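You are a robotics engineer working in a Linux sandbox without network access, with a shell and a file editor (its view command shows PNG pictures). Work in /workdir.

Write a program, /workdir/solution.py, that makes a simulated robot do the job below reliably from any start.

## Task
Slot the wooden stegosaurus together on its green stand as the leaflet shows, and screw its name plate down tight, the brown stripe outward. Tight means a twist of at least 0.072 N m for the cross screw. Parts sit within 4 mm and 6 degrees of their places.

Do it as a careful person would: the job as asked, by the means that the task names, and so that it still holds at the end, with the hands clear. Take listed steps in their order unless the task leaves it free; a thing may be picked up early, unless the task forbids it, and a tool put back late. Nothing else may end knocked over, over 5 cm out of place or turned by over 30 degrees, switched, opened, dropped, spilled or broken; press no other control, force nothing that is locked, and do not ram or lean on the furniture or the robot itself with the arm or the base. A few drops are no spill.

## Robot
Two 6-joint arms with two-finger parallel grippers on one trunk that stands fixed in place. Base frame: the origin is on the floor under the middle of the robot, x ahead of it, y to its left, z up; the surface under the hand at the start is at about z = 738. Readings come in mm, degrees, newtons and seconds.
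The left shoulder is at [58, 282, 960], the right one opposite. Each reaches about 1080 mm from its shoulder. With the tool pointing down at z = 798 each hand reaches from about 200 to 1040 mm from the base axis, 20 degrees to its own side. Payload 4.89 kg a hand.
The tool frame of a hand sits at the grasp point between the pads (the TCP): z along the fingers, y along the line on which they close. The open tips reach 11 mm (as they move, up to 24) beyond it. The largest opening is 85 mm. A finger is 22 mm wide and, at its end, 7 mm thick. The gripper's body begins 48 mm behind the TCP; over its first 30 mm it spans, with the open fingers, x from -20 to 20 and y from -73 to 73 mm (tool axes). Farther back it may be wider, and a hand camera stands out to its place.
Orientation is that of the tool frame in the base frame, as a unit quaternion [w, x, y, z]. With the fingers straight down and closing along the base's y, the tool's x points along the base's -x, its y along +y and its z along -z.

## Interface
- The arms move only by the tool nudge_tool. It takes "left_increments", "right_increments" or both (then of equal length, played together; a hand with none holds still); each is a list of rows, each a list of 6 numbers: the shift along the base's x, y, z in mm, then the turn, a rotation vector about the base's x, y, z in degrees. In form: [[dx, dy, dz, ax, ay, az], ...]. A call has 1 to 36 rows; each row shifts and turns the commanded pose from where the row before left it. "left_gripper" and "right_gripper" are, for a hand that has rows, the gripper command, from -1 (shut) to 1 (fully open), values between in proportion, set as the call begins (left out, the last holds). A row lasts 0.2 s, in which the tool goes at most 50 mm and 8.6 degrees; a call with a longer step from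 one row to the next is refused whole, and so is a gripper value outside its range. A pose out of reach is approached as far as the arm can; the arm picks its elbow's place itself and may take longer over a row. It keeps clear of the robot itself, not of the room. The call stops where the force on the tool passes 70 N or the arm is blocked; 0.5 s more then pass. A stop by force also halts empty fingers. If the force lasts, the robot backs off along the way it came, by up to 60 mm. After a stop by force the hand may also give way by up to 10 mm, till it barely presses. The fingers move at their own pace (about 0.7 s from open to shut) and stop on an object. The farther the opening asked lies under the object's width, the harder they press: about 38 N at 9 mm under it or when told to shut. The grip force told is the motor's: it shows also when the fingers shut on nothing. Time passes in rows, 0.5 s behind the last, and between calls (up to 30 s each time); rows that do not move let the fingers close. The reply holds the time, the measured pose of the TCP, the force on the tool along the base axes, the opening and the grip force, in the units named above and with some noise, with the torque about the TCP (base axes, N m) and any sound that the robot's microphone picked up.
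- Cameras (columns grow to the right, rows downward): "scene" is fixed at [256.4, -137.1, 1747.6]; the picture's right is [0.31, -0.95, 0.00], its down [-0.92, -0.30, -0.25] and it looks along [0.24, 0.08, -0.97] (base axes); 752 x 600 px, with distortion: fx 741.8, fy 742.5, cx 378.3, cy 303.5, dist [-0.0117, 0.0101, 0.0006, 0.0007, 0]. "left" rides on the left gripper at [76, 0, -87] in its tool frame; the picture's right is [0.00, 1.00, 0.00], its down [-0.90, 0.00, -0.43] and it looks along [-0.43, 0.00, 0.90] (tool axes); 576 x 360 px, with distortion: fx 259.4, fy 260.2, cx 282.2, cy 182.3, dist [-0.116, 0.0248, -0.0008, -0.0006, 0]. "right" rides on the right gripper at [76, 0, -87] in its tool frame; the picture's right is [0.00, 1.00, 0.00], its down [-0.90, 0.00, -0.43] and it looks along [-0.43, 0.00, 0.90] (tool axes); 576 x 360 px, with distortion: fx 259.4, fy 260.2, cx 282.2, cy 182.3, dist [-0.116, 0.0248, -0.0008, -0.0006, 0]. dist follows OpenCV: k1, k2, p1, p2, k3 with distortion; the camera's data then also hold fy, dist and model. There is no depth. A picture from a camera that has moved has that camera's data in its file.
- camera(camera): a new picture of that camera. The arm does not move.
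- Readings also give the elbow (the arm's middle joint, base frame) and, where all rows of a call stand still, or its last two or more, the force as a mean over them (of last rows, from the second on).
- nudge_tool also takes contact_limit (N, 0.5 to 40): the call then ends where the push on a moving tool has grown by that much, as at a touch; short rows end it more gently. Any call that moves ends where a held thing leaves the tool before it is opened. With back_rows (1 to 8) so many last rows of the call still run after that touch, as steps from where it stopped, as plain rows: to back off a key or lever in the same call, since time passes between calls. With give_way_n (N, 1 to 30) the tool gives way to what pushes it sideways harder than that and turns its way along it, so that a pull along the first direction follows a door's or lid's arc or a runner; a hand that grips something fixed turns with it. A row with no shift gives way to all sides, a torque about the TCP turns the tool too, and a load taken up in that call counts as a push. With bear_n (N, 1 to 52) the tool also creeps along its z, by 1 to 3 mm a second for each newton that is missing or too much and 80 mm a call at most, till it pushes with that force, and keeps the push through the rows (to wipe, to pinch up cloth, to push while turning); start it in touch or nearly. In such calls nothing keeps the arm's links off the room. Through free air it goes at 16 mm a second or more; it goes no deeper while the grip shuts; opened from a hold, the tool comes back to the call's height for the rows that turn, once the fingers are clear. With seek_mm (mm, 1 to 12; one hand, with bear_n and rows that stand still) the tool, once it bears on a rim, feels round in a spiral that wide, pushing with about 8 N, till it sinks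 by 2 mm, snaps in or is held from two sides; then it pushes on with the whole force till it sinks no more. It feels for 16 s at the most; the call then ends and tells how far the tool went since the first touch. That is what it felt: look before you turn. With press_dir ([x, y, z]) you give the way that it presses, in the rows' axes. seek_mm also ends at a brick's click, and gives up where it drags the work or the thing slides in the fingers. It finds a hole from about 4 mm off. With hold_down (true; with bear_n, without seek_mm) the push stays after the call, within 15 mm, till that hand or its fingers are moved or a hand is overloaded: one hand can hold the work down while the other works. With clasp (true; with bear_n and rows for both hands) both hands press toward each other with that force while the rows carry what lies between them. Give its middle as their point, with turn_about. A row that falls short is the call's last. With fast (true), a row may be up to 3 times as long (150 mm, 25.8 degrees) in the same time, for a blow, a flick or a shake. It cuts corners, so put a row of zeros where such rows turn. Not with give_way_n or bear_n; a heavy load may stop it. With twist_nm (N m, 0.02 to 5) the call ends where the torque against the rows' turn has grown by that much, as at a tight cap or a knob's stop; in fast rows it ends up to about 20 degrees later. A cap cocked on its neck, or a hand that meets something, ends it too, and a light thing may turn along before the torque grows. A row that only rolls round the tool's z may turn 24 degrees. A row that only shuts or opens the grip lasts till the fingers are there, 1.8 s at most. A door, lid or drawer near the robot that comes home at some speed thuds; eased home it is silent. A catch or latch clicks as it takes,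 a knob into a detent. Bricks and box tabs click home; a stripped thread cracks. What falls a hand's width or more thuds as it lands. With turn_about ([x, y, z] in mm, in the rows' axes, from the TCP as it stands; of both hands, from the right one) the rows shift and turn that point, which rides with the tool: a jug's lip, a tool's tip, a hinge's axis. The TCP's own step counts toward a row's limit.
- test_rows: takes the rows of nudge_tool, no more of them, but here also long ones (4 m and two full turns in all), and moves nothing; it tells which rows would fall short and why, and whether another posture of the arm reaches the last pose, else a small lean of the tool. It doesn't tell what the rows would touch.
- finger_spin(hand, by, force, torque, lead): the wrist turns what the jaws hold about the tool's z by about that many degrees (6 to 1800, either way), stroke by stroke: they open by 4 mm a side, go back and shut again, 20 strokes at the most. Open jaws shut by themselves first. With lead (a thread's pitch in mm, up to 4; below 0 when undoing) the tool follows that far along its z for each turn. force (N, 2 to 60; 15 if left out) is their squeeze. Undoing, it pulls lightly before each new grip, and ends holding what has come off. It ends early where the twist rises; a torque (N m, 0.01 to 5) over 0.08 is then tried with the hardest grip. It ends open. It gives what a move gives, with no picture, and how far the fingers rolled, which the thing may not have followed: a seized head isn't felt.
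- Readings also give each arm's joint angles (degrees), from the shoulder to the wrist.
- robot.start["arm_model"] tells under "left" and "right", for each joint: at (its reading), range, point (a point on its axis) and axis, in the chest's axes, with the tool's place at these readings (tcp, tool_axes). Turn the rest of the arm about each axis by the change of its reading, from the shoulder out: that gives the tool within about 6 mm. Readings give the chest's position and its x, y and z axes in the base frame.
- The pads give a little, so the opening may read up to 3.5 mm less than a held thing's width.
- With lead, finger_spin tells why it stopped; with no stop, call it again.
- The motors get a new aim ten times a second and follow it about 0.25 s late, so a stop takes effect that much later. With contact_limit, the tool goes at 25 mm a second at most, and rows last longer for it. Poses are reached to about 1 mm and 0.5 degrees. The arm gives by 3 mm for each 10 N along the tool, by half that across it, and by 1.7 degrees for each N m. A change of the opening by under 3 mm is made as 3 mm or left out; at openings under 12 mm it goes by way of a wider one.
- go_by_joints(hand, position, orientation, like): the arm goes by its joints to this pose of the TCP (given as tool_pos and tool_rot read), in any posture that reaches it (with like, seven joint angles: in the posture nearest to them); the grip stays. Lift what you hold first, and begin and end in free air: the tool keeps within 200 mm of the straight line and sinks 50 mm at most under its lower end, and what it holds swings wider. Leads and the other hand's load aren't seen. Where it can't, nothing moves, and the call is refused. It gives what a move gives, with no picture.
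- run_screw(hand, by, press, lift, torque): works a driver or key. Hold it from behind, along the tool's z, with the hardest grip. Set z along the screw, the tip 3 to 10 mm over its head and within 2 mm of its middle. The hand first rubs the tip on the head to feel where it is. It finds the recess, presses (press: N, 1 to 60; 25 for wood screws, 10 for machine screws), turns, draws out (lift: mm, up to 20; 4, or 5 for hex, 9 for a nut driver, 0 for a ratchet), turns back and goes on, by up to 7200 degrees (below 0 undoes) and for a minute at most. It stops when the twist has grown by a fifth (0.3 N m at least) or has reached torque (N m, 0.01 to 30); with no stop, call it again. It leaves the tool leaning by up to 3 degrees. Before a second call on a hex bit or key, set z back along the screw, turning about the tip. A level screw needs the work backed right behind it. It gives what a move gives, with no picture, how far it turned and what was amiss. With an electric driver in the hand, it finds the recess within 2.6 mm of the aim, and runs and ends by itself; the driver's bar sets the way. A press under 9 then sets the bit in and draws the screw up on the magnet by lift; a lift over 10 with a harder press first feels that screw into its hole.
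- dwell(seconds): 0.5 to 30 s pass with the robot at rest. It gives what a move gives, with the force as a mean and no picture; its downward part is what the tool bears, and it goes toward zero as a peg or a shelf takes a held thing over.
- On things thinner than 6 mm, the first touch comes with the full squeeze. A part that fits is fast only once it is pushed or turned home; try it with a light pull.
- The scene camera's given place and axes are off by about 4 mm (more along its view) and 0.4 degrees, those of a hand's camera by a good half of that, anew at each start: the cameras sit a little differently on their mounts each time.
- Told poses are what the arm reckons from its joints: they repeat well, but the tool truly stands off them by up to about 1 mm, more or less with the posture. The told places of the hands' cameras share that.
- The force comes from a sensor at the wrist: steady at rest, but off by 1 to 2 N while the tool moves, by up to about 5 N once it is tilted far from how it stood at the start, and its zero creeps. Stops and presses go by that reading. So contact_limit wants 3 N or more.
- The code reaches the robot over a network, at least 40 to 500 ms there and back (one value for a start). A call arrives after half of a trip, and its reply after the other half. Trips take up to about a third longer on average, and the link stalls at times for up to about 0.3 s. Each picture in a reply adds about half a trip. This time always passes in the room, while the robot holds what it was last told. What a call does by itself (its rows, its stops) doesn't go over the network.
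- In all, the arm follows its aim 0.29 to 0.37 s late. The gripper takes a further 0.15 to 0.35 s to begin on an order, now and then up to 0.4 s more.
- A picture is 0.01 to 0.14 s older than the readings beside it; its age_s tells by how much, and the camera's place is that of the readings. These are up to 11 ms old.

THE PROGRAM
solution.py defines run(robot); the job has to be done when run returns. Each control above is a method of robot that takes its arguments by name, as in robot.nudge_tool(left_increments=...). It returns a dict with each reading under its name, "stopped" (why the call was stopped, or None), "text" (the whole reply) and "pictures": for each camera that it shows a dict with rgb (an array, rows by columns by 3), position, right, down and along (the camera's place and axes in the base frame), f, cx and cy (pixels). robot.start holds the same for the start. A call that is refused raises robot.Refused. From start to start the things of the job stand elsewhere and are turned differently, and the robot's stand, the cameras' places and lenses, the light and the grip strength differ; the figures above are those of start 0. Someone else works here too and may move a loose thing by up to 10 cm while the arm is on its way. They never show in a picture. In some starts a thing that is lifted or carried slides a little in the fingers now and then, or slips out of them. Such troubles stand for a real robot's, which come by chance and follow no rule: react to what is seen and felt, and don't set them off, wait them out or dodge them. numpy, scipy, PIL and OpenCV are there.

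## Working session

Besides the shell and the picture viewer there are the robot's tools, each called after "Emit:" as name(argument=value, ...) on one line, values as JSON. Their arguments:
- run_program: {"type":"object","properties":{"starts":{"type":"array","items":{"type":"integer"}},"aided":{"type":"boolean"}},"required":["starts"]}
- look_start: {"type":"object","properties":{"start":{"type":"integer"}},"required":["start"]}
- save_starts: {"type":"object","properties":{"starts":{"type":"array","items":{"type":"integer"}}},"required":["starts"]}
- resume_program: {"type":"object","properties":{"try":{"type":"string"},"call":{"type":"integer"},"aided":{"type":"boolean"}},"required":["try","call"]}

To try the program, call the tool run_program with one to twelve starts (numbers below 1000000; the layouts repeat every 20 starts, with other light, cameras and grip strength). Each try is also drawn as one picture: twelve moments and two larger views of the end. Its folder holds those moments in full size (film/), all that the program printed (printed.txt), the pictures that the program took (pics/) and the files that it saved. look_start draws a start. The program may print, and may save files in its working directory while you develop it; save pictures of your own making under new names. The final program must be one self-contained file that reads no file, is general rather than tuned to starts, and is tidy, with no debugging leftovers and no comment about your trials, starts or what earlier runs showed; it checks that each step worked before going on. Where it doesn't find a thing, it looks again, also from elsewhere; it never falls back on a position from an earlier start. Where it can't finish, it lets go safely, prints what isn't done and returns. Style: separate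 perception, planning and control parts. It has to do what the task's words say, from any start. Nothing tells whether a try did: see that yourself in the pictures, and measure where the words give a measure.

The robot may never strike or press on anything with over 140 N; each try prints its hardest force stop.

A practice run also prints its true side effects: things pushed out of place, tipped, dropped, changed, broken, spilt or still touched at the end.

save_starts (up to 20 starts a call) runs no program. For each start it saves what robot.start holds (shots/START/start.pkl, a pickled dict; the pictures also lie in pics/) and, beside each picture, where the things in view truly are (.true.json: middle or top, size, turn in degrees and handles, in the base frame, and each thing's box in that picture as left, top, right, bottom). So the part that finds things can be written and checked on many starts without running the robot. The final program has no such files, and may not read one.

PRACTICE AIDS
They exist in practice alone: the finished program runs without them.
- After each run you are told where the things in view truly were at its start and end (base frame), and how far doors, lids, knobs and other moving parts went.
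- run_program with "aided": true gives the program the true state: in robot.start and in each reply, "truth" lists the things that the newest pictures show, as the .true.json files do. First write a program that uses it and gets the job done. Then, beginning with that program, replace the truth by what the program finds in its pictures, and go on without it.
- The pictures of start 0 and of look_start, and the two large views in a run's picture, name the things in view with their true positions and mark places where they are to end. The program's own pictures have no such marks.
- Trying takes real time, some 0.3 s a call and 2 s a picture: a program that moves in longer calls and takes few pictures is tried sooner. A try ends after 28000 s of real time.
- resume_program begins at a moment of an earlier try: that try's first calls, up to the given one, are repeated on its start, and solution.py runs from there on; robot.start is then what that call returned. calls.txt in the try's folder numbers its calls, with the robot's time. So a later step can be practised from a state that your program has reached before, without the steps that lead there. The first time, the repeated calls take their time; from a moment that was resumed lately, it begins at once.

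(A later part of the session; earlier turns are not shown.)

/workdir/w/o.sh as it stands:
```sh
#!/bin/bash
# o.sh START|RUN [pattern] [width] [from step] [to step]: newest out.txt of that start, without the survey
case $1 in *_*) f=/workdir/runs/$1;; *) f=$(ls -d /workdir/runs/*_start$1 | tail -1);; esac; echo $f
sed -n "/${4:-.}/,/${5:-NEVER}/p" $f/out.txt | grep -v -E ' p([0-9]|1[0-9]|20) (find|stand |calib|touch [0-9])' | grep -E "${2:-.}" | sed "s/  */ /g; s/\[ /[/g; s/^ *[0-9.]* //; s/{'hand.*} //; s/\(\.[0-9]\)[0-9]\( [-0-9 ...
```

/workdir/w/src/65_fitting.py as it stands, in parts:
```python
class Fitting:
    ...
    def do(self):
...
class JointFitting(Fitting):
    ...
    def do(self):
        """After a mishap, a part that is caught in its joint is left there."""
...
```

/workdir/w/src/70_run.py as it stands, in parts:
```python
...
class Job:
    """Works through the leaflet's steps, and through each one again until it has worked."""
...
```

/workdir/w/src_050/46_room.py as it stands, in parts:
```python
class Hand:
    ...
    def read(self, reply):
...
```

```bash
cd /workdir/w && ls && cat build.sh && wc -l src/*.py && cat x_drop.py
```

```text
a.png
a.txt
all.txt
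b.png
b.txt
base.py
build.sh
c14.pkl
c6.pkl
dev.py
e1.py
e2.py
ed.py
exp_base.py
fin.py
holes.pkl
lib.py
m14.pkl
mk.sh
o.sh
o1.txt
o2.txt
opt.py
r0.txt
r1.txt
r41_0.pkl
r41_1.pkl
sc0.png
sc1.png
sc2.png
sc3.png
sc4.png
screws.pkl
src
src_032
src_035
src_038
src_040
src_044
src_045
src_047
src_048
src_050
t1.py
t10.py
t11.py
t12.py
t13.py
t14.py
t15.py
t16.py
t17.py
t18.py
t19.py
t2.py
t20.py
t21.py
t22.py
t23.py
t24.py
t3.py
t30.py
t31.py
t32.py
t33.py
t34.py
t35.py
t36.py
t37.py
t38.py
t39.py
t4.py
t40.py
t41.py
t42.py
t43.py
t44.py
t45.py
t46.py
t47.py
t48.py
t49.py
t5.out
t5.py
t50.py
t51.py
t52.py
t53.py
t54.py
t6.py
t7.py
t8.py
t8a.txt
t8b.txt
t9.py
tr.py
u.py
v.py
x1.py
x2.py
x3.py
x_arm.py
x_build.py
x_drop.py
x_grip.py
x_ins.py
x_probe.py
x_screws.py
x_survey.py
z.py
#!/bin/bash
# build.sh final | build.sh dev [extra.py]   (lines ending in "#DEV" exist only in dev builds)
cd /workdir/w
if [ "$1" = final ]; then cat src/*.py | grep -v '#DEV$' > ../solution.py; else cat src/*.py $2 dev.py > ../solution.py; fi
python -c "import ast;ast.parse(open('/workdir/solution.py').read())"; wc -l ../solution.py
    17 src/00_head.py
   100 src/10_geom.py
   376 src/20_shapes.py
   274 src/30_vision.py
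   564 src/35_search.py
    65 src/45_chain.py
   218 src/46_room.py
   399 src/47_plan.py
   231 src/50_control.py
   198 src/55_lookout.py
   176 src/60_job.py
   494 src/65_fitting.py
   133 src/70_run.py
  3245 total


_rng = np.random.default_rng()
_budget = {}
_play = Arm.play
def _drop(s):
    name = s.load.name; _budget[name] = np.inf
    note("DROP", name, s.load.pose, inverse(_Spy.world.bodies["stand"].pose) @ s.load.pose)
    _play(s, [np.zeros(6)] * 4, s.width + 12); _play(s, [np.zeros(6)] * 2, 0); _play(s, [np.zeros(6)] * 4)
def _play2(s, rows, opening=None, **o):
    if s.load and s.load.name in _DROPPED and opening is None:
        name = s.load.name; _budget.setdefault(name, _rng.uniform(60, 560))
        run = np.cumsum(norm(np.array(rows)[:, :3]))
        if run[-1] > _budget[name]:
            k = int(np.argmax(run > _budget[name])) + 1
            _play(s, rows[:k], **o); _drop(s); rows = list(rows[k:]) + [np.zeros(6)]
        _budget[name] -= run[-1]
    return _play(s, rows, opening, **o)
Arm.play = _play2
_app = Fitting.approach
def _app2(s):
    _app(s)
    if s.part.name in _DROPPED and _budget.get(s.part.name, 0) < 1e6: _drop(s.arm)
Fitting.approach = _app2
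_DROPPED = Job.WOODWORK
def run(robot):
    j = Job(robot); j.ATTEMPTS = 4
    for verb, name in [("survey", "kit"), ("reach", "backbone")] + [("fit", n) for n in Job.WOODWORK]:
        if not j.persist(verb, name):
            note("FAILED", name)
            if name in ("short legs", "tall legs", "backbone"): break
    j.handler.unload()
```

```bash
cd /workdir/w && rm -rf src_051 && cp -r src src_051 && cat src/70_run.py src/60_job.py && cat dev.py
```

```text
# ======================================================================================
# The job
# ======================================================================================

class Job:
    """Works through the leaflet's steps, and through each one again until it has worked."""

    SCREWS = ("screw 1", "screw 2")
    RIBS = ("red rib", "orange rib", "yellow rib", "blue rib")
    WOODWORK = ("short legs", "tall legs", "backbone", *RIBS, "tail spikes", "head")
    ATTEMPTS = 10
    ATTEMPTS = 6 #DEV

    def __init__(self, robot):
        self.rig = Rig(robot)
        self.world, self.lookout = self.rig.world, Lookout(self.rig)
        self.handler = Handler(self.rig, self.lookout)
        self.steps = [("survey", "kit"), ("fit", "name plate"), *itertools.product(("find", "fit", "tighten"), self.SCREWS),
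                      ("put back", "screwdriver"), ("reach", "backbone"), *itertools.product(("fit", "check"), self.WOODWORK),
                      *[("straighten", rib) for rib in self.RIBS]]
        self.actions = {"survey": lambda _: self.lookout.survey(), "find": self.lookout.locate, "fit": self.fit, "put back": self.fit,
                        "tighten": self.tighten, "reach": self.get_in_reach, "check": self.check, "straighten": self.straighten}
        self.inspected, self.jammed, self.driver_as_found = False, None, None

    def do(self):
        while self.steps and self.persist(*self.steps[0]):
            self.steps.pop(0)
        for action in (self.handler.unload, *[functools.partial(self.rig.park, arm) for arm in self.rig.arms * 2]):
            with contextlib.suppress(Trouble):
                action()
        self.steps = self.steps[:1] #DEV
        print("Not done: " + ", ".join(map(" ".join, self.steps)) if self.steps else "All done.")

    def persist(self, verb, name):
        for _ in range(self.ATTEMPTS):
            try:
                note("STEP", verb, name) #DEV
                self.actions[verb](name)
                return True
            except Trouble as trouble:
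                note("TROUBLE", trouble) #DEV
                reason = trouble
                self.rig.back_off()
        print(f"Couldn't {verb} the {name}: {reason}.")
        return False

    def fit(self, name):
        seat = SEATS[name]
        self.lookout.locate(self.lookout.locate(seat.base).root.name)
        for mate in seat.mates:
            self.fit(mate)
        part = self.lookout.locate(name)
        if part.base is not self.world.bodies[seat.base] or not self.is_in_line(part) or part is self.jammed:
            self.inspected, self.jammed = False, None
            if any(arm.load not in (None, part) for arm in self.rig.arms):
                self.handler.unload()
            stage = self.handler.fetch(part, self.goals_of(part), seat.rise)
            FITTINGS.get(name, RibFitting)(self.rig, stage.hand, seat, stage.pose).do()
        if name in self.WOODWORK and seat.height(self.world, part) > 2:
            self.press_home(part)
        if not self.is_in_line(part):
            raise Trouble(f"the {name} doesn't sit right")

    def goals_of(self, part):
        """The poses that the part may end in; the screwdriver is to be turned as it was, if that can be done."""
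        seat = SEATS[part.name]
        if part.name == "screwdriver":
            former = [seat.nearest(self.world, self.driver_as_found)]
            if Carry(self.world, part, former, seat.rise).direct():
                return former
        return seat.goals(self.world)

    def press_home(self, part):
        """A part that doesn't yield to a push is jammed. It is fitted anew or, if others rest on it, set right by way of them."""
        seat = SEATS[part.name]
        self.inspected = False
        self.handler.press_home(part)
        riders = [other for other in self.world.group(part.root)[1:] if part.name in SEATS[other.name].mates]
        self.lookout.inspect([*map(self.world.bodies.get, seat.mates), part, *riders])
        if part.lost or seat.height(self.world, part) > 3:
            self.jammed = None if part.lost or riders else part
            for rider in [body for first in riders for body in self.world.group(first)]:
                if self.lookout.locate(rider.name).base and self.handler.straighten(rider):
                    break
            raise Trouble(f"the {part.name} isn't home")

    def is_in_line(self, part):
        seat = SEATS[part.name]
        if part.name != "name plate" or any(body.name in self.SCREWS for body in self.world.group(part.root)):
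            return seat.has_entered(self.world, part)
        holes = np.array([(-HOLE_X, 0, 0), (HOLE_X, 0, 0)])
        return norm((apply(part.pose, holes) - apply(seat.nearest(self.world, part), holes))[:, :2]).max() < 2.2

    def tighten(self, name):
        self.lookout.locate("stand")
        screw, driver = self.world.bodies[name], self.lookout.locate("screwdriver")
        self.driver_as_found = self.driver_as_found or copy.copy(driver)
        if screw.lost or not screw.base or any(arm.load is driver and Tightening.has_slid(arm) for arm in self.rig.arms):
            self.fit("screwdriver")
            self.fit(name)
        seat = Tightening.seat_on(screw)
        stage = self.handler.fetch(driver, seat.goals(self.world), seat.rise)
        Tightening(self.rig, stage.hand, screw, stage.pose).do()

    def get_in_reach(self, name):
        """Draws the holder of a part that is too far off nearer, while nothing on the stand is in the way of that."""
        seat, part = SEATS[name], self.lookout.locate(name)
        if not Carry(self.world, part, seat.goals(self.world), seat.rise).plan():
            self.handler.tow(part.root)

    def inspect(self):
        if not self.inspected:
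            self.lookout.inspect([self.world.bodies[part] for part in self.WOODWORK if self.world.bodies[part].root.name == "stand"])
            self.inspected = True

    def check(self, name):
        self.inspect()
        self.fit(name)

    def straighten(self, name):
        self.check(name)
        rib = self.world.bodies[name]
        points = np.array([(0, 0, 0), rib.shape.middle])
        if norm(apply(rib.pose, points) - apply(rightful_pose(self.world, name), points)).max() > 2:
            self.inspected = False
            self.handler.straighten(rib)
            self.check(name)


def run(robot):
    Job(robot).do()


# ======================================================================================
# Control: handling the parts
# ======================================================================================

class Handler:
    """Takes things, passes them from hand to hand and sets them down."""

    def __init__(self, rig, lookout):
        self.rig, self.world, self.lookout = rig, rig.world, lookout
        self.towed, self.fumbled = set(), set()

    def fetch(self, part, goals, rise):
        """Gets the part into a hand that can take it to one of the goals, and gives that last stage."""
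        plan = Carry(self.world, part, goals, rise).plan()
        if not plan:
            self.bring_nearer(part, goals, rise)
            plan = Carry(self.world, part, goals, rise).plan()
        if not plan:
            raise Trouble(f"no hand can take the {part.name} there")
        note("plan", part.name, *[x for s in plan for x in (s.hand.side, s.grip.tool, s.grip.cost)]) #DEV
        self.take(plan[0].hand, part, plan[0].grip)
        if len(plan) > 1:
            self.hand_over(*plan)
        return plan[-1]

    def bring_nearer(self, part, goals, rise):
        if any(arm.load is part for arm in self.rig.arms):
            self.unload()
            raise Missing(part)
        stage = stopover(self.world, part, goals, rise)
        if stage:
            note("stopover", stage.hand.side, stage.grip.tool, stage.pose) #DEV
            self.take(stage.hand, part, stage.grip)
            self.set_down(stage.hand, stage.pose)
        elif part.base:
            self.tow(part.root)
        elif hold := Carry(self.world, part, goals, rise).any_hold():
            note("any hold", hold[0].side, hold[1].tool) #DEV
            self.take(hold[0], part, hold[1])
            self.unload()
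        self.lookout.locate(part.name)

    def tow(self, holder):
        stage = holder.name == "backbone rest" and holder not in self.towed and towing(self.world, self.lookout.locate(holder.name))
        if stage:
            self.seize(stage.hand, holder, stage.grip, 10)
            self.towed.add(holder)
            stage.hand.load = None
            start = stage.hand.pose
            stage.hand.feel(shift(*stage.pose[:3, 3] - holder.pose[:3, 3]) @ start, 3.0, 8.0)
            self.world.move(holder, stage.hand.pose @ inverse(start) @ holder.pose)
            stage.hand.let_go()
            stage.hand.move(raised(stage.hand.pose @ shift(z=-15), 15))

    def seize(self, arm, part, grip, hover=Carry.LIFT):
        _TAG[0] = "take " + part.name #DEV
        self.rig.make_room(arm, part.middle)
        arm.set_fingers(grip.opening)
        tool = part.pose @ grip.tool
        self.rig.travel(arm, poised(tool, hover))
        before = part.pose #DEV
        score = refit(part, [self.rig.picture(arm)], self.world)
        note("hover", part.name, score, part.pose, inverse(before) @ part.pose); note_truth(part.name) #DEV
        if score < 0.7 * LIKELY or not self.close_in(arm, part, grip, unit((tool - poised(tool, 1))[:3, 3])):
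            raise Missing(part)

    @staticmethod
    def close_in(arm, part, grip, way):
        """Brings the open fingers round the part along this way, shuts them and tells whether they hold it."""
        def past(distance):
            return shift(*distance * way) @ part.pose @ grip.tool

        if arm.settle(past(-2.5 * grip.low), way):
            return False
        if grip.low:
            advance = finger_reach(grip.width) - finger_reach(grip.opening) + (0.2 if grip.width == SHANK else 0.8)
            if arm.feel(past(advance + 3.5), 1.0, 3.0):
                note("low", (arm.pose - past(advance))[:3, 3] @ way) #DEV
                part.pose = shift(*way * ((arm.pose - past(advance))[:3, 3] @ way)) @ part.pose
            arm.follow([past(0)])
        return arm.grasp(part, grip)

    def take(self, arm, part, grip):
        """Grips a part and lifts it, unless it is caught in crossed notches, where it is better worked in than pulled out."""
        if arm.load is part:
            return
        grip.tried_by.append(arm)
        base, helper, seat = part.base, self.world.other(arm), SEATS[part.name]
        fast = part.root.name == "stand" and seat.bite >= SOCKET_DEPTH
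        self.seize(arm, part, grip)
        if fast and seat.depth > seat.bite and seat.has_caught(self.world, part):
            return
        if fast and not self.rig.steady(helper, part):
            part.base = base
            arm.let_go()
            raise Trouble(f"the work can't be held while the {part.name} is pulled out")
        arm.move(raised(arm.pose, 16), step=4.0)
        arm.lift(Carry.LIFT - 16)
        helper.unpin()

    def hand_over(self, first, second):
        """Passes a part on. After every second miss, it is laid down to be taken anew."""
        giver, taker, part = first.hand, second.hand, first.hand.load
        _TAG[0] = "pass " + part.name #DEV
        self.rig.travel(giver, first.pose @ inverse(giver.hold))
        taker.set_fingers(second.grip.opening)
        self.rig.travel(taker, part.pose @ second.grip.tool @ shift(z=-Carry.STAND_OFF))
        sight_offer(giver, self.rig.picture(giver), self.rig.picture(taker), self.world)
        if not self.close_in(taker, part, second.grip, taker.pose[:3, 2]):
            taker.set_fingers(second.grip.opening)
            taker.move(taker.pose @ shift(z=-Carry.STAND_OFF), step=10.0)
            self.fumbled ^= {part}
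            if part not in self.fumbled:
                self.unload()
            raise Trouble(f"the {part.name} didn't pass to the {taker.side} hand")
        giver.let_go()
        giver.move(giver.pose @ shift(z=-Carry.STAND_OFF), step=10.0)
        self.rig.park(giver)

    def set_down(self, arm, pose):
        """Lowers the load till it touches the table at about this pose."""
        tool = pose @ inverse(arm.hold)
        self.rig.travel(arm, raised(tool, Carry.LIFT))
        if not arm.feel(raised(tool, 4)):
            arm.feel(raised(tool, -15), 1.0, 3.0)
        arm.load.lost = True
        arm.let_go()
        arm.lift()

    def unload(self):
        """Lays what the hands hold on the bare table."""
        for arm in self.rig.arms:
            for spot in free_spots(self.world, arm.load, 25) if arm.load else ():
                part, room = arm.load, Room(self.world, arm, alone=True)
                poses = [pointing_down(spot, yaw) @ arm.hold for yaw in range(-150, 151, 30)]
                poses = [raised(pose, spot[2] - apply(pose, part.shape.cloud)[:, 2].min()) for pose in poses]
                free = [pose for pose in poses if room.clearance(raised(pose, 10) @ inverse(arm.hold)) > 7]
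                if free:
                    self.set_down(arm, free[0])
                    break

    def straighten(self, part):
        """Takes a part that sits askew by its top and sets it right, and what bears it too; tells whether a hand got at it."""
        base, goal = part.base, rightful_pose(self.world, part.name)
        plan = Carry(self.world, part, [goal], Carry.LIFT).direct()
        for stage in plan or ():
            self.seize(stage.hand, part, stage.grip)
            part.base = base
            tool = raised(rightful_pose(self.world, part.name), -0.5) @ inverse(stage.hand.hold)
            for corner in (raised(tool, max(0.0, (stage.hand.pose - tool)[2, 3] - 2)), tool):
                stage.hand.feel(corner, 0.5, 8.0)
            stage.hand.let_go()
            stage.hand.lift()
        return bool(plan)

    def press_home(self, part):
        """Pushes on a part that stands too high in its seat."""
        _TAG[0] = "press " + part.name #DEV
        levers = part.name in OVERHANGING
        middle = part.root.pose[1, 3] * levers
        for arm in sorted(self.rig.free_arms(), key=lambda arm: -arm.outward * (part.pose[1, 3] - middle)):
            helper = self.world.other(arm)
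            self.rig.make_room(arm, part.middle)
            if levers:
                self.rig.park(arm)
                arm.set_fingers(0)
                arm.bound = next((pose for _, pose in pressing_ways(Room(self.world, arm, alone=True), part)), None)
            force = 16.0 if not levers or self.rig.steady(helper, part) else 5.0
            arm.bound = None
            pressed = self.rig.bear_on(arm, part, force)
            arm.unpin()
            helper.unpin()
            if pressed:
                return


# ---- development wrapper ----
import pickle, time, traceback, warnings; warnings.filterwarnings("ignore", "Gimbal")
_LOG = []; _OUT = [None]; _LAST = {}; _TAG = ['']
np.set_printoptions(precision=2, suppress=True, linewidth=170)
def pp(T): return '[%.2f %.2f %.2f | %.2f %.2f %.2f]' % (*T[:3, 3], *Rotation.from_matrix(T[:3, :3]).as_euler('xyz', degrees=True))
def note(*a):
    print('%6.1f c%d p%d' % (_LAST.get('t', 0), _Spy.n, len(_LOG)), *[pp(x) if isinstance(x, np.ndarray) and x.shape == (4, 4) else '%.2f' % x if isinstance(x, float) else x for x in a], file=_OUT[0], flush=True)
_TRUE = {'short legs': 'short leg', 'tall legs': 'tall leg', 'tail spikes': 'tail spike', 'screw 1': 'cross', 'screw 2': 'cross', 'backbone': 'dinosaur backbone'}
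def note_truth(*names):
    T = [t for l in _LOG[-2:][::-1] if l['n'] >= _Spy.n - 1 for t in l['truth'] or [] if 'centre' in t]
    S = [t for t in T if t['name'] == 'dinosaur stand']; out = {}
    for t in T:
        if any(_TRUE.get(n, n) in t['name'] for n in names):
            rel = ' rel%s' % apply(inverse(shift(*S[0]['centre']) @ turn(z=S[0]['yaw']) @ shift(z=8)), t['centre']).round() if S and t['name'] != 'dinosaur stand' else ''
            out['%s %s y%d t%d%s' % (t['name'][-9:], np.int32(t['centre']), t['yaw'], t['tilt'], rel)] = 1
    if out: note('   TRUTH', '; '.join(out))
class _Spy:
    n = 0; world = None
    def __init__(s, r): s.r = r; s.start = r.start; s.Refused = r.Refused; _LAST.update({k: v for k, v in r.start.items() if k not in ('pictures', 'truth', 'arm_model')})
    def __getattr__(s, name):
        def f(**k):
            d = getattr(s.r, name)(**k); _Spy.n += 1
            if name == 'camera':
                w = _Spy.world; pic = dict(d['pictures'][k['camera']])
                pic['rgb'] = cv2.imencode('.png', np.asarray(pic['rgb'], np.uint8))[1]
                _LOG.append(dict(tag=_TAG[0], h=k['camera'], pic=pic, st=dict(_LAST), truth=d.get('truth'), n=_Spy.n,
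                                 corr={h.side: h.correction.copy() for h in w.hands} if w else None, table=w.table if w else None,
                                 bodies={n: b.pose.copy() for n, b in w.bodies.items()} if w else None,
                                 loads={h.side: (h.load.name, h.hold.copy()) for h in w.hands if h.load}, bench=w.bench, bases={n: b.base and b.base.name for n, b in w.bodies.items()}))
            elif 't' in d:
                _LAST.update({k: v for k, v in d.items() if k not in ('pictures', 'truth', 'text')})
                h = k.get('hand') or ('left' if 'left_increments' in k else 'right')
                print('c%d' % _Spy.n, name, h, {a: np.round(np.sum(b, 0), 1).tolist() + [len(b)] if 'incr' in a else b for a, b in k.items()}, d[h + '_tool_pos'], d[h + '_contact_force'], d[h + '_torque'], d[h + '_width'], d['stopped'], d.get('heard'), file=open('calls.log', 'a'))
                ex = [l[:200] for l in d['text'].split('\n') if not l.startswith(('t:', 'left_', 'right_', 'chest', 'stops so')) and 'joints allow' not in l and 'as was asked' not in l]
                if ex: note('   >', name, {a: b for a, b in k.items() if 'incr' not in a}, ex)
            return d
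        return f
def restore(robot, run, i):
    l = pickle.load(open('/workdir/runs/%s/log.pkl' % run, 'rb'))[i]
    st = pickle.load(open('/workdir/runs/%s/start.pkl' % run, 'rb')); robot.start = st; pickle.dump(st, open('start.pkl', 'wb'))
    rig = Rig(robot); w = rig.world; w.table = l['table']
    for n, T in l['bodies'].items(): w.bodies[n] = Body(n, shape_of(n), T)
    for n, b in l['bases'].items(): w.bodies[n].base = w.bodies.get(b)
    w.fence_off(); now = robot.dwell(seconds=0.5)
    for a in rig.arms:
        a.correction = l['corr'][a.side]
        if a.side in l['loads']: a.load, a.hold = w.bodies[l['loads'][a.side][0]], l['loads'][a.side][1]; a.gripped = a.hold
        a.read(now); a.aim = a.pose
    return rig
_run = run
_World = World
class World(_World):
    def __init__(s, *a): super().__init__(*a); _Spy.world = s
def run(robot):
    _OUT[0] = open('out.txt', 'w'); t = time.process_time()
    pickle.dump(dict(robot.start), open('start.pkl', 'wb'))
    try: _run(_Spy(robot))
    except Exception:
        note(traceback.format_exc()); print(traceback.format_exc()[-100:])
    finally:
        note('cpu', time.process_time() - t); pickle.dump(_LOG, open('log.pkl', 'wb'))
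```

```bash
cd /workdir/w && python - <<'E'
s=open('x_drop.py').read()
i=s.index('_DROPPED = Job.WOODWORK')
s=s[:i]+'''_DROPPED = ("name plate", "screw 1", "screw 2", "screwdriver")
def run(robot):
    j = Job(robot); j.ATTEMPTS = 5
    j.steps = j.steps[:j.steps.index(("reach", "backbone"))]
    j.do()
'''
open('x_drop2.py','w').write(s)
E
./build.sh dev x_drop2.py
```

```text
3337 ../solution.py
```

Emit:
run_program(starts=[60,62,64,68,71,75], aided=true)

```text
start 60: the program ran to its end; ended at 1844 s after 556 calls; force stops 0; side effects: none; picture: runs/051_start60/film.png
truly, at the start (base frame, mm): dinosaur stand middle [522.0, -134.0, 746.0], turned -91.0 degrees; short leg frame middle [594.0, -404.0, 784.0], turned -22.0 degrees; tall leg frame middle [511.0, 207.0, 793.0], turned 43.0 degrees; red rib middle [444.0, 144.0, 781.0], turned 43.0 degrees; orange rib middle [551.0, -387.0, 791.0], turned -22.0 degrees; yellow rib middle [477.0, 175.0, 787.0], turned 43.0 degrees; blue rib middle [410.0, 113.0, 774.0], turned 43.0 degrees; tail spike piece middle [508.0, -370.0, 766.0], turned -22.0 degrees; dinosaur backbone middle [643.0, -105.0, 790.0], turned -81.0 degrees; dinosaur head middle [603.0, 96.0, 750.0], turned -165.0 degrees; name plate middle [378.0, -76.0, 760.0], turned -81.0 degrees; cross screw middle [322.0, -94.0, 742.0], turned -156.0 degrees; cross screw middle [325.0, -3.0, 742.0], turned 136.0 degrees; red round brick middle [500.0, 344.0, 750.0], turned 97.0 degrees; slotted stand middle [461.0, 160.0, 745.0], turned -47.0 degrees; stubby screwdriver middle [410.0, -277.0, 790.0], turned 95.0 degrees
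truly, at the end (base frame, mm): dinosaur stand middle [513.0, -125.0, 746.0], turned -94.0 degrees; short leg frame middle [594.0, -404.0, 784.0], turned -22.0 degrees; tall leg frame middle [511.0, 207.0, 793.0], turned 43.0 degrees; red rib middle [444.0, 144.0, 781.0], turned 43.0 degrees; orange rib middle [551.0, -387.0, 791.0], turned -22.0 degrees; yellow rib middle [477.0, 175.0, 787.0], turned 43.0 degrees; blue rib middle [410.0, 113.0, 774.0], turned 43.0 degrees; tail spike piece middle [508.0, -370.0, 766.0], turned -22.0 degrees; dinosaur backbone middle [643.0, -105.0, 790.0], turned -81.0 degrees; dinosaur head middle [603.0, 96.0, 750.0], turned -165.0 degrees; name plate middle [471.0, -123.0, 756.0], turned -94.0 degrees; cross screw middle [467.0, -160.0, 754.0], turned 57.0 degrees; cross screw middle [473.0, -84.0, 754.0], turned -10.0 degrees; yellow two-by-two sloped brick middle [479.0, 469.0, 750.0], turned 96.0 degrees; yellow two-by-three building plate middle [401.0, 448.0, 743.0], turned -80.0 degrees; stubby screwdriver middle [410.0, -279.0, 790.0], turned 120.0 degrees
All done.

start 62: the program ran to its end; ended at 845 s after 335 calls; force stops 0; side effects: none; picture: runs/051_start62/film.png
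truly, at the start (base frame, mm): dinosaur stand middle [470.0, -174.0, 742.0], turned -86.0 degrees; short leg frame middle [497.0, -341.0, 780.0], turned -4.0 degrees; tall leg frame middle [509.0, 91.0, 789.0], turned -33.0 degrees; red rib middle [432.0, 141.0, 777.0], turned -33.0 degrees; orange rib middle [451.0, -338.0, 787.0], turned -4.0 degrees; yellow rib middle [470.0, 116.0, 783.0], turned -33.0 degrees; blue rib middle [393.0, 166.0, 770.0], turned -33.0 degrees; tail spike piece middle [405.0, -335.0, 762.0], turned -4.0 degrees; dinosaur backbone middle [634.0, -197.0, 786.0], turned -98.0 degrees; dinosaur head middle [579.0, -79.0, 746.0], turned -101.0 degrees; name plate middle [356.0, -174.0, 756.0], turned -94.0 degrees; cross screw middle [593.0, -36.0, 738.0], turned -62.0 degrees; cross screw middle [439.0, -41.0, 738.0], turned -60.0 degrees; red round brick middle [557.0, 313.0, 746.0], turned 85.0 degrees; purple two-by-two brick middle [559.0, 375.0, 746.0], turned -91.0 degrees; stegosaurus leaflet middle [804.0, -148.0, 867.0], turned -88.0 degrees
truly, at the end (base frame, mm): dinosaur stand middle [470.0, -174.0, 742.0], turned -86.0 degrees; short leg frame middle [497.0, -341.0, 780.0], turned -4.0 degrees; tall leg frame middle [509.0, 91.0, 789.0], turned -33.0 degrees; red rib middle [432.0, 141.0, 777.0], turned -33.0 degrees; orange rib middle [451.0, -338.0, 787.0], turned -4.0 degrees; yellow rib middle [470.0, 116.0, 783.0], turned -33.0 degrees; blue rib middle [393.0, 166.0, 770.0], turned -33.0 degrees; tail spike piece middle [405.0, -335.0, 762.0], turned -4.0 degrees; dinosaur backbone middle [634.0, -197.0, 786.0], turned -98.0 degrees; dinosaur head middle [579.0, -79.0, 746.0], turned -101.0 degrees; name plate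 middle [394.0, -177.0, 736.0], turned -90.0 degrees; cross screw middle [593.0, -36.0, 738.0], turned -62.0 degrees; cross screw middle [439.0, -41.0, 738.0], turned -60.0 degrees; stubby screwdriver middle [342.0, -377.0, 787.0], turned 82.0 degrees; pink two-by-three brick middle [416.0, 434.0, 746.0], turned -93.0 degrees; yellow two-by-three building plate middle [483.0, 435.0, 740.0], turned -92.0 degrees
Couldn't fit the name plate: no hand can take the name plate there.
Not done: fit name plate

start 64: the program ran to its end; ended at 501 s after 194 calls; force stops 0; side effects: none; picture: runs/051_start64/film.png
truly, at the start (base frame, mm): dinosaur stand middle [611.0, -16.0, 738.0], turned -103.0 degrees; short leg frame middle [506.0, -257.0, 776.0], turned -13.0 degrees; tall leg frame middle [607.0, 153.0, 785.0], turned -25.0 degrees; red rib middle [523.0, 192.0, 773.0], turned -25.0 degrees; orange rib middle [462.0, -246.0, 783.0], turned -13.0 degrees; yellow rib middle [565.0, 172.0, 779.0], turned -25.0 degrees; blue rib middle [482.0, 211.0, 766.0], turned -25.0 degrees; tail spike piece middle [417.0, -236.0, 758.0], turned -13.0 degrees; dinosaur backbone middle [738.0, -56.0, 782.0], turned -101.0 degrees; dinosaur head middle [570.0, 299.0, 742.0], turned 131.0 degrees; name plate middle [492.0, 60.0, 752.0], turned -109.0 degrees; cross screw middle [617.0, 304.0, 734.0], turned -177.0 degrees; cross screw middle [687.0, -309.0, 734.0], turned 76.0 degrees; stubby screwdriver middle [424.0, -132.0, 783.0], turned 67.0 degrees; fittings stand middle [461.0, -31.0, 748.0], turned -109.0 degrees; slotted stand middle [462.0, -246.0, 737.0], turned -103.0 degrees
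truly, at the end (base frame, mm): 
Couldn't fit the name plate: the name plate isn't where it was.
Not done: fit name plate

start 68: the program ran to its end; ended at 1796 s after 534 calls; force stops 0; side effects: none; picture: runs/051_start68/film.png
truly, at the start (base frame, mm): dinosaur stand middle [693.0, -99.0, 748.0], turned 59.0 degrees; short leg frame middle [611.0, -370.0, 786.0], turned -48.0 degrees; tall leg frame middle [799.0, 31.0, 794.0], turned -56.0 degrees; red rib middle [748.0, 107.0, 783.0], turned -56.0 degrees; orange rib middle [580.0, -335.0, 793.0], turned -48.0 degrees; yellow rib middle [774.0, 69.0, 788.0], turned -56.0 degrees; blue rib middle [723.0, 146.0, 776.0], turned -56.0 degrees; tail spike piece middle [550.0, -301.0, 768.0], turned -48.0 degrees; dinosaur backbone middle [766.0, -251.0, 792.0], turned -130.0 degrees; dinosaur head middle [926.0, -43.0, 751.0], turned 67.0 degrees; name plate middle [579.0, -26.0, 762.0], turned -122.0 degrees; cross screw middle [639.0, -233.0, 743.0], turned -167.0 degrees; cross screw middle [637.0, 115.0, 743.0], turned -98.0 degrees; stubby screwdriver middle [471.0, -198.0, 792.0], turned 54.0 degrees; fittings stand middle [528.0, -107.0, 758.0], turned -122.0 degrees; slotted stand middle [580.0, -335.0, 747.0], turned -138.0 degrees
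truly, at the end (base frame, mm): dinosaur stand middle [684.0, -100.0, 748.0], turned 55.0 degrees; short leg frame middle [611.0, -370.0, 786.0], turned -48.0 degrees; tall leg frame middle [799.0, 31.0, 794.0], turned -56.0 degrees; red rib middle [748.0, 107.0, 783.0], turned -56.0 degrees; orange rib middle [580.0, -335.0, 793.0], turned -48.0 degrees; yellow rib middle [774.0, 69.0, 788.0], turned -56.0 degrees; blue rib middle [723.0, 146.0, 776.0], turned -56.0 degrees; tail spike piece middle [550.0, -301.0, 768.0], turned -48.0 degrees; dinosaur backbone middle [766.0, -251.0, 792.0], turned -130.0 degrees; dinosaur head middle [926.0, -43.0, 751.0], turned 67.0 degrees; name plate middle [719.0, -125.0, 758.0], turned 54.0 degrees; cross screw middle [741.0, -94.0, 756.0], turned -153.0 degrees; cross screw middle [697.0, -156.0, 756.0], turned -66.0 degrees; corrugated card middle [398.0, -533.0, 754.0], turned -121.0 degrees; daisy blotter middle [475.0, -579.0, 753.0], turned -121.0 degrees; drying rest middle [475.0, -579.0, 746.0], turned -121.0 degrees
All done.

start 71: the program ran to its end; ended at 2655 s after 903 calls; force stops 0; side effects: none; picture: runs/051_start71/film.png
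truly, at the start (base frame, mm): dinosaur stand middle [545.0, 57.0, 757.0], turned -92.0 degrees; short leg frame middle [631.0, -206.0, 795.0], turned -13.0 degrees; tall leg frame middle [625.0, 280.0, 803.0], turned 14.0 degrees; red rib middle [536.0, 258.0, 792.0], turned 14.0 degrees; orange rib middle [586.0, -195.0, 802.0], turned -13.0 degrees; yellow rib middle [581.0, 269.0, 797.0], turned 14.0 degrees; blue rib middle [491.0, 247.0, 785.0], turned 14.0 degrees; tail spike piece middle [541.0, -185.0, 777.0], turned -13.0 degrees; dinosaur backbone middle [681.0, -52.0, 801.0], turned -85.0 degrees; dinosaur head middle [427.0, 202.0, 760.0], turned 106.0 degrees; name plate middle [418.0, -53.0, 771.0], turned -83.0 degrees; cross screw middle [693.0, 152.0, 752.0], turned 131.0 degrees; cross screw middle [356.0, 1.0, 752.0], turned -169.0 degrees; red round brick middle [586.0, 449.0, 760.0], turned 90.0 degrees; purple two-by-two brick middle [582.0, 511.0, 760.0], turned -86.0 degrees; yellow two-by-two sloped brick middle [581.0, 576.0, 760.0], turned 89.0 degrees
truly, at the end (base frame, mm): dinosaur stand middle [545.0, 58.0, 757.0], turned -93.0 degrees; short leg frame middle [631.0, -206.0, 795.0], turned -13.0 degrees; tall leg frame middle [625.0, 280.0, 803.0], turned 14.0 degrees; red rib middle [536.0, 258.0, 792.0], turned 14.0 degrees; orange rib middle [586.0, -195.0, 802.0], turned -13.0 degrees; yellow rib middle [581.0, 269.0, 797.0], turned 14.0 degrees; blue rib middle [491.0, 247.0, 785.0], turned 14.0 degrees; tail spike piece middle [541.0, -185.0, 777.0], turned -13.0 degrees; dinosaur backbone middle [681.0, -52.0, 801.0], turned -85.0 degrees; dinosaur head middle [427.0, 202.0, 760.0], turned 106.0 degrees; name plate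 middle [502.0, 60.0, 767.0], turned -93.0 degrees; cross screw middle [493.0, 36.0, 772.0], turned 177.0 degrees; cross screw middle [504.0, 98.0, 767.0], turned -169.0 degrees; white two-by-three brick middle [503.0, 485.0, 760.0], turned -89.0 degrees; pink two-by-three brick middle [434.0, 558.0, 760.0], turned -88.0 degrees; corrugated card middle [528.0, -492.0, 763.0], turned -88.0 degrees
Couldn't fit the screw 2: the screw 2 wasn't found.
Not done: fit screw 2

start 75: the program ran to its end; ended at 1661 s after 555 calls; force stops 0; side effects: none; picture: runs/051_start75/film.png
truly, at the start (base frame, mm): dinosaur stand middle [738.0, -29.0, 741.0], turned -74.0 degrees; short leg frame middle [957.0, -284.0, 779.0], turned -11.0 degrees; tall leg frame middle [736.0, 256.0, 788.0], turned 34.0 degrees; red rib middle [660.0, 205.0, 776.0], turned 34.0 degrees; orange rib middle [912.0, -275.0, 786.0], turned -11.0 degrees; yellow rib middle [698.0, 230.0, 782.0], turned 34.0 degrees; blue rib middle [622.0, 179.0, 769.0], turned 34.0 degrees; tail spike piece middle [867.0, -266.0, 761.0], turned -11.0 degrees; dinosaur backbone middle [896.0, -21.0, 785.0], turned -84.0 degrees; dinosaur head middle [819.0, 280.0, 745.0], turned 168.0 degrees; name plate middle [576.0, 35.0, 755.0], turned -70.0 degrees; cross screw middle [743.0, -260.0, 737.0], turned 7.0 degrees; cross screw middle [646.0, -297.0, 737.0], turned -33.0 degrees; stubby screwdriver middle [645.0, -156.0, 785.0], turned 106.0 degrees; fittings stand middle [609.0, -55.0, 751.0], turned -70.0 degrees; slotted stand middle [679.0, 218.0, 740.0], turned -56.0 degrees
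truly, at the end (base frame, mm): dinosaur stand middle [734.0, -33.0, 741.0], turned -80.0 degrees; short leg frame middle [957.0, -284.0, 779.0], turned -11.0 degrees; tall leg frame middle [736.0, 256.0, 788.0], turned 34.0 degrees; red rib middle [660.0, 205.0, 776.0], turned 34.0 degrees; orange rib middle [912.0, -275.0, 786.0], turned -11.0 degrees; yellow rib middle [698.0, 230.0, 782.0], turned 34.0 degrees; blue rib middle [622.0, 179.0, 769.0], turned 34.0 degrees; tail spike piece middle [867.0, -266.0, 761.0], turned -11.0 degrees; dinosaur backbone middle [896.0, -21.0, 785.0], turned -84.0 degrees; dinosaur head middle [819.0, 280.0, 745.0], turned 168.0 degrees; name plate middle [691.0, -40.0, 751.0], turned -80.0 degrees; cross screw middle [698.0, -78.0, 749.0], turned 23.0 degrees; cross screw middle [839.0, 48.0, 737.0], turned 140.0 degrees; pink two-by-three brick middle [544.0, 476.0, 745.0], turned -77.0 degrees; yellow two-by-three building plate middle [608.0, 494.0, 738.0], turned -77.0 degrees; white two-by-three brick middle [625.0, 417.0, 745.0], turned -79.0 degrees
All done.
```

```bash
cd /workdir/w; for s in 75 71; do echo == $s; ./o.sh $s "STEP|TROUBLE|DROP|Trace|Error|run_screw" 200; done
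```

```text
== 75
/workdir/runs/051_start75
c0 p0 STEP survey kit
c56 p20 STEP fit name plate
c70 p22 DROP name plate [695.8 -40.3 792.9 | -0.0 0.0 -74.2] [-0.2 -44.2 44.0 | -0.0 0.0 -0.3]
c72 p22 TROUBLE the name plate isn't where it was
c73 p22 STEP fit name plate
c124 p39 STEP find screw 1
c136 p45 STEP find screw 2
c216 p82 STEP fit screw 1
c239 p86 DROP screw 1 [686.2 -4.6 771.0 | 0.0 -0.2 -28.8] [-37.2 -43.4 22.4 | -0.0 -0.2 45.0]
c241 p86 TROUBLE the screw 1 isn't where it was
c243 p86 STEP fit screw 1
c249 p89 STEP fit screw 2
c261 p90 DROP screw 2 [732.6 -39.5 839.4 | 5.0 -42.2 -88.6] [9.1 -8.4 90.5 | 4.9 -42.3 -14.7]
c263 p90 TROUBLE the screw 2 isn't where it was
c264 p90 STEP fit screw 2
c414 p137 STEP tighten screw 1
c427 p140 DROP screwdriver [686.7 -3.8 782.2 | -1.2 -1.0 106.2] [-39.3 -42.3 33.7 | -1.1 -0.8 -179.8]
c429 p140 TROUBLE the screwdriver isn't where it was
c430 p140 STEP tighten screw 1
c492 p160 > run_screw ['turned: 0.0', 'stopped: the twist has grown']
c507 p163 STEP tighten screw 2
c519 p167 > run_screw ['turned: 769.0']
c526 p168 > run_screw ['turned: 558.0']
c533 p169 > run_screw ['turned: 31.0', 'stopped: the twist has grown']
c535 p169 STEP put back screwdriver
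== 71
/workdir/runs/051_start71
c0 p0 STEP survey kit
c56 p20 STEP fit name plate
c70 p22 DROP name plate [503.7 60.1 810.2 | 0.1 0.6 -92.0] [-1.0 -42.3 45.5 | 0.1 0.5 0.1]
c72 p22 TROUBLE the name plate isn't where it was
c73 p22 STEP fit name plate
c102 p35 STEP find screw 1
c108 p38 STEP find screw 2
c126 p47 STEP fit screw 1
c149 p50 DROP screw 1 [537.7 46.0 844.7 | -9.3 -31.2 -73.3] [11.6 -7.8 80.0 | -9.3 -31.3 18.8]
c151 p50 TROUBLE the screw 1 isn't where it was
c153 p50 STEP fit screw 1
c233 p69 STEP fit screw 2
c241 p70 TROUBLE the screw 2 isn't where it was
c243 p70 STEP fit screw 2
c279 p80 DROP screw 2 [501.3 22.0 786.4 | 0.6 -0.0 -47.3] [38.3 -42.4 21.7 | 0.4 0.0 45.2]
c281 p80 TROUBLE the screw 2 isn't where it was
c283 p80 STEP fit screw 2
c485 p176 TROUBLE the screw 2 wasn't found
c486 p176 STEP fit screw 2
c693 p272 TROUBLE the screw 2 wasn't found
c694 p272 STEP fit screw 2
c901 p368 TROUBLE the screw 2 wasn't found
```

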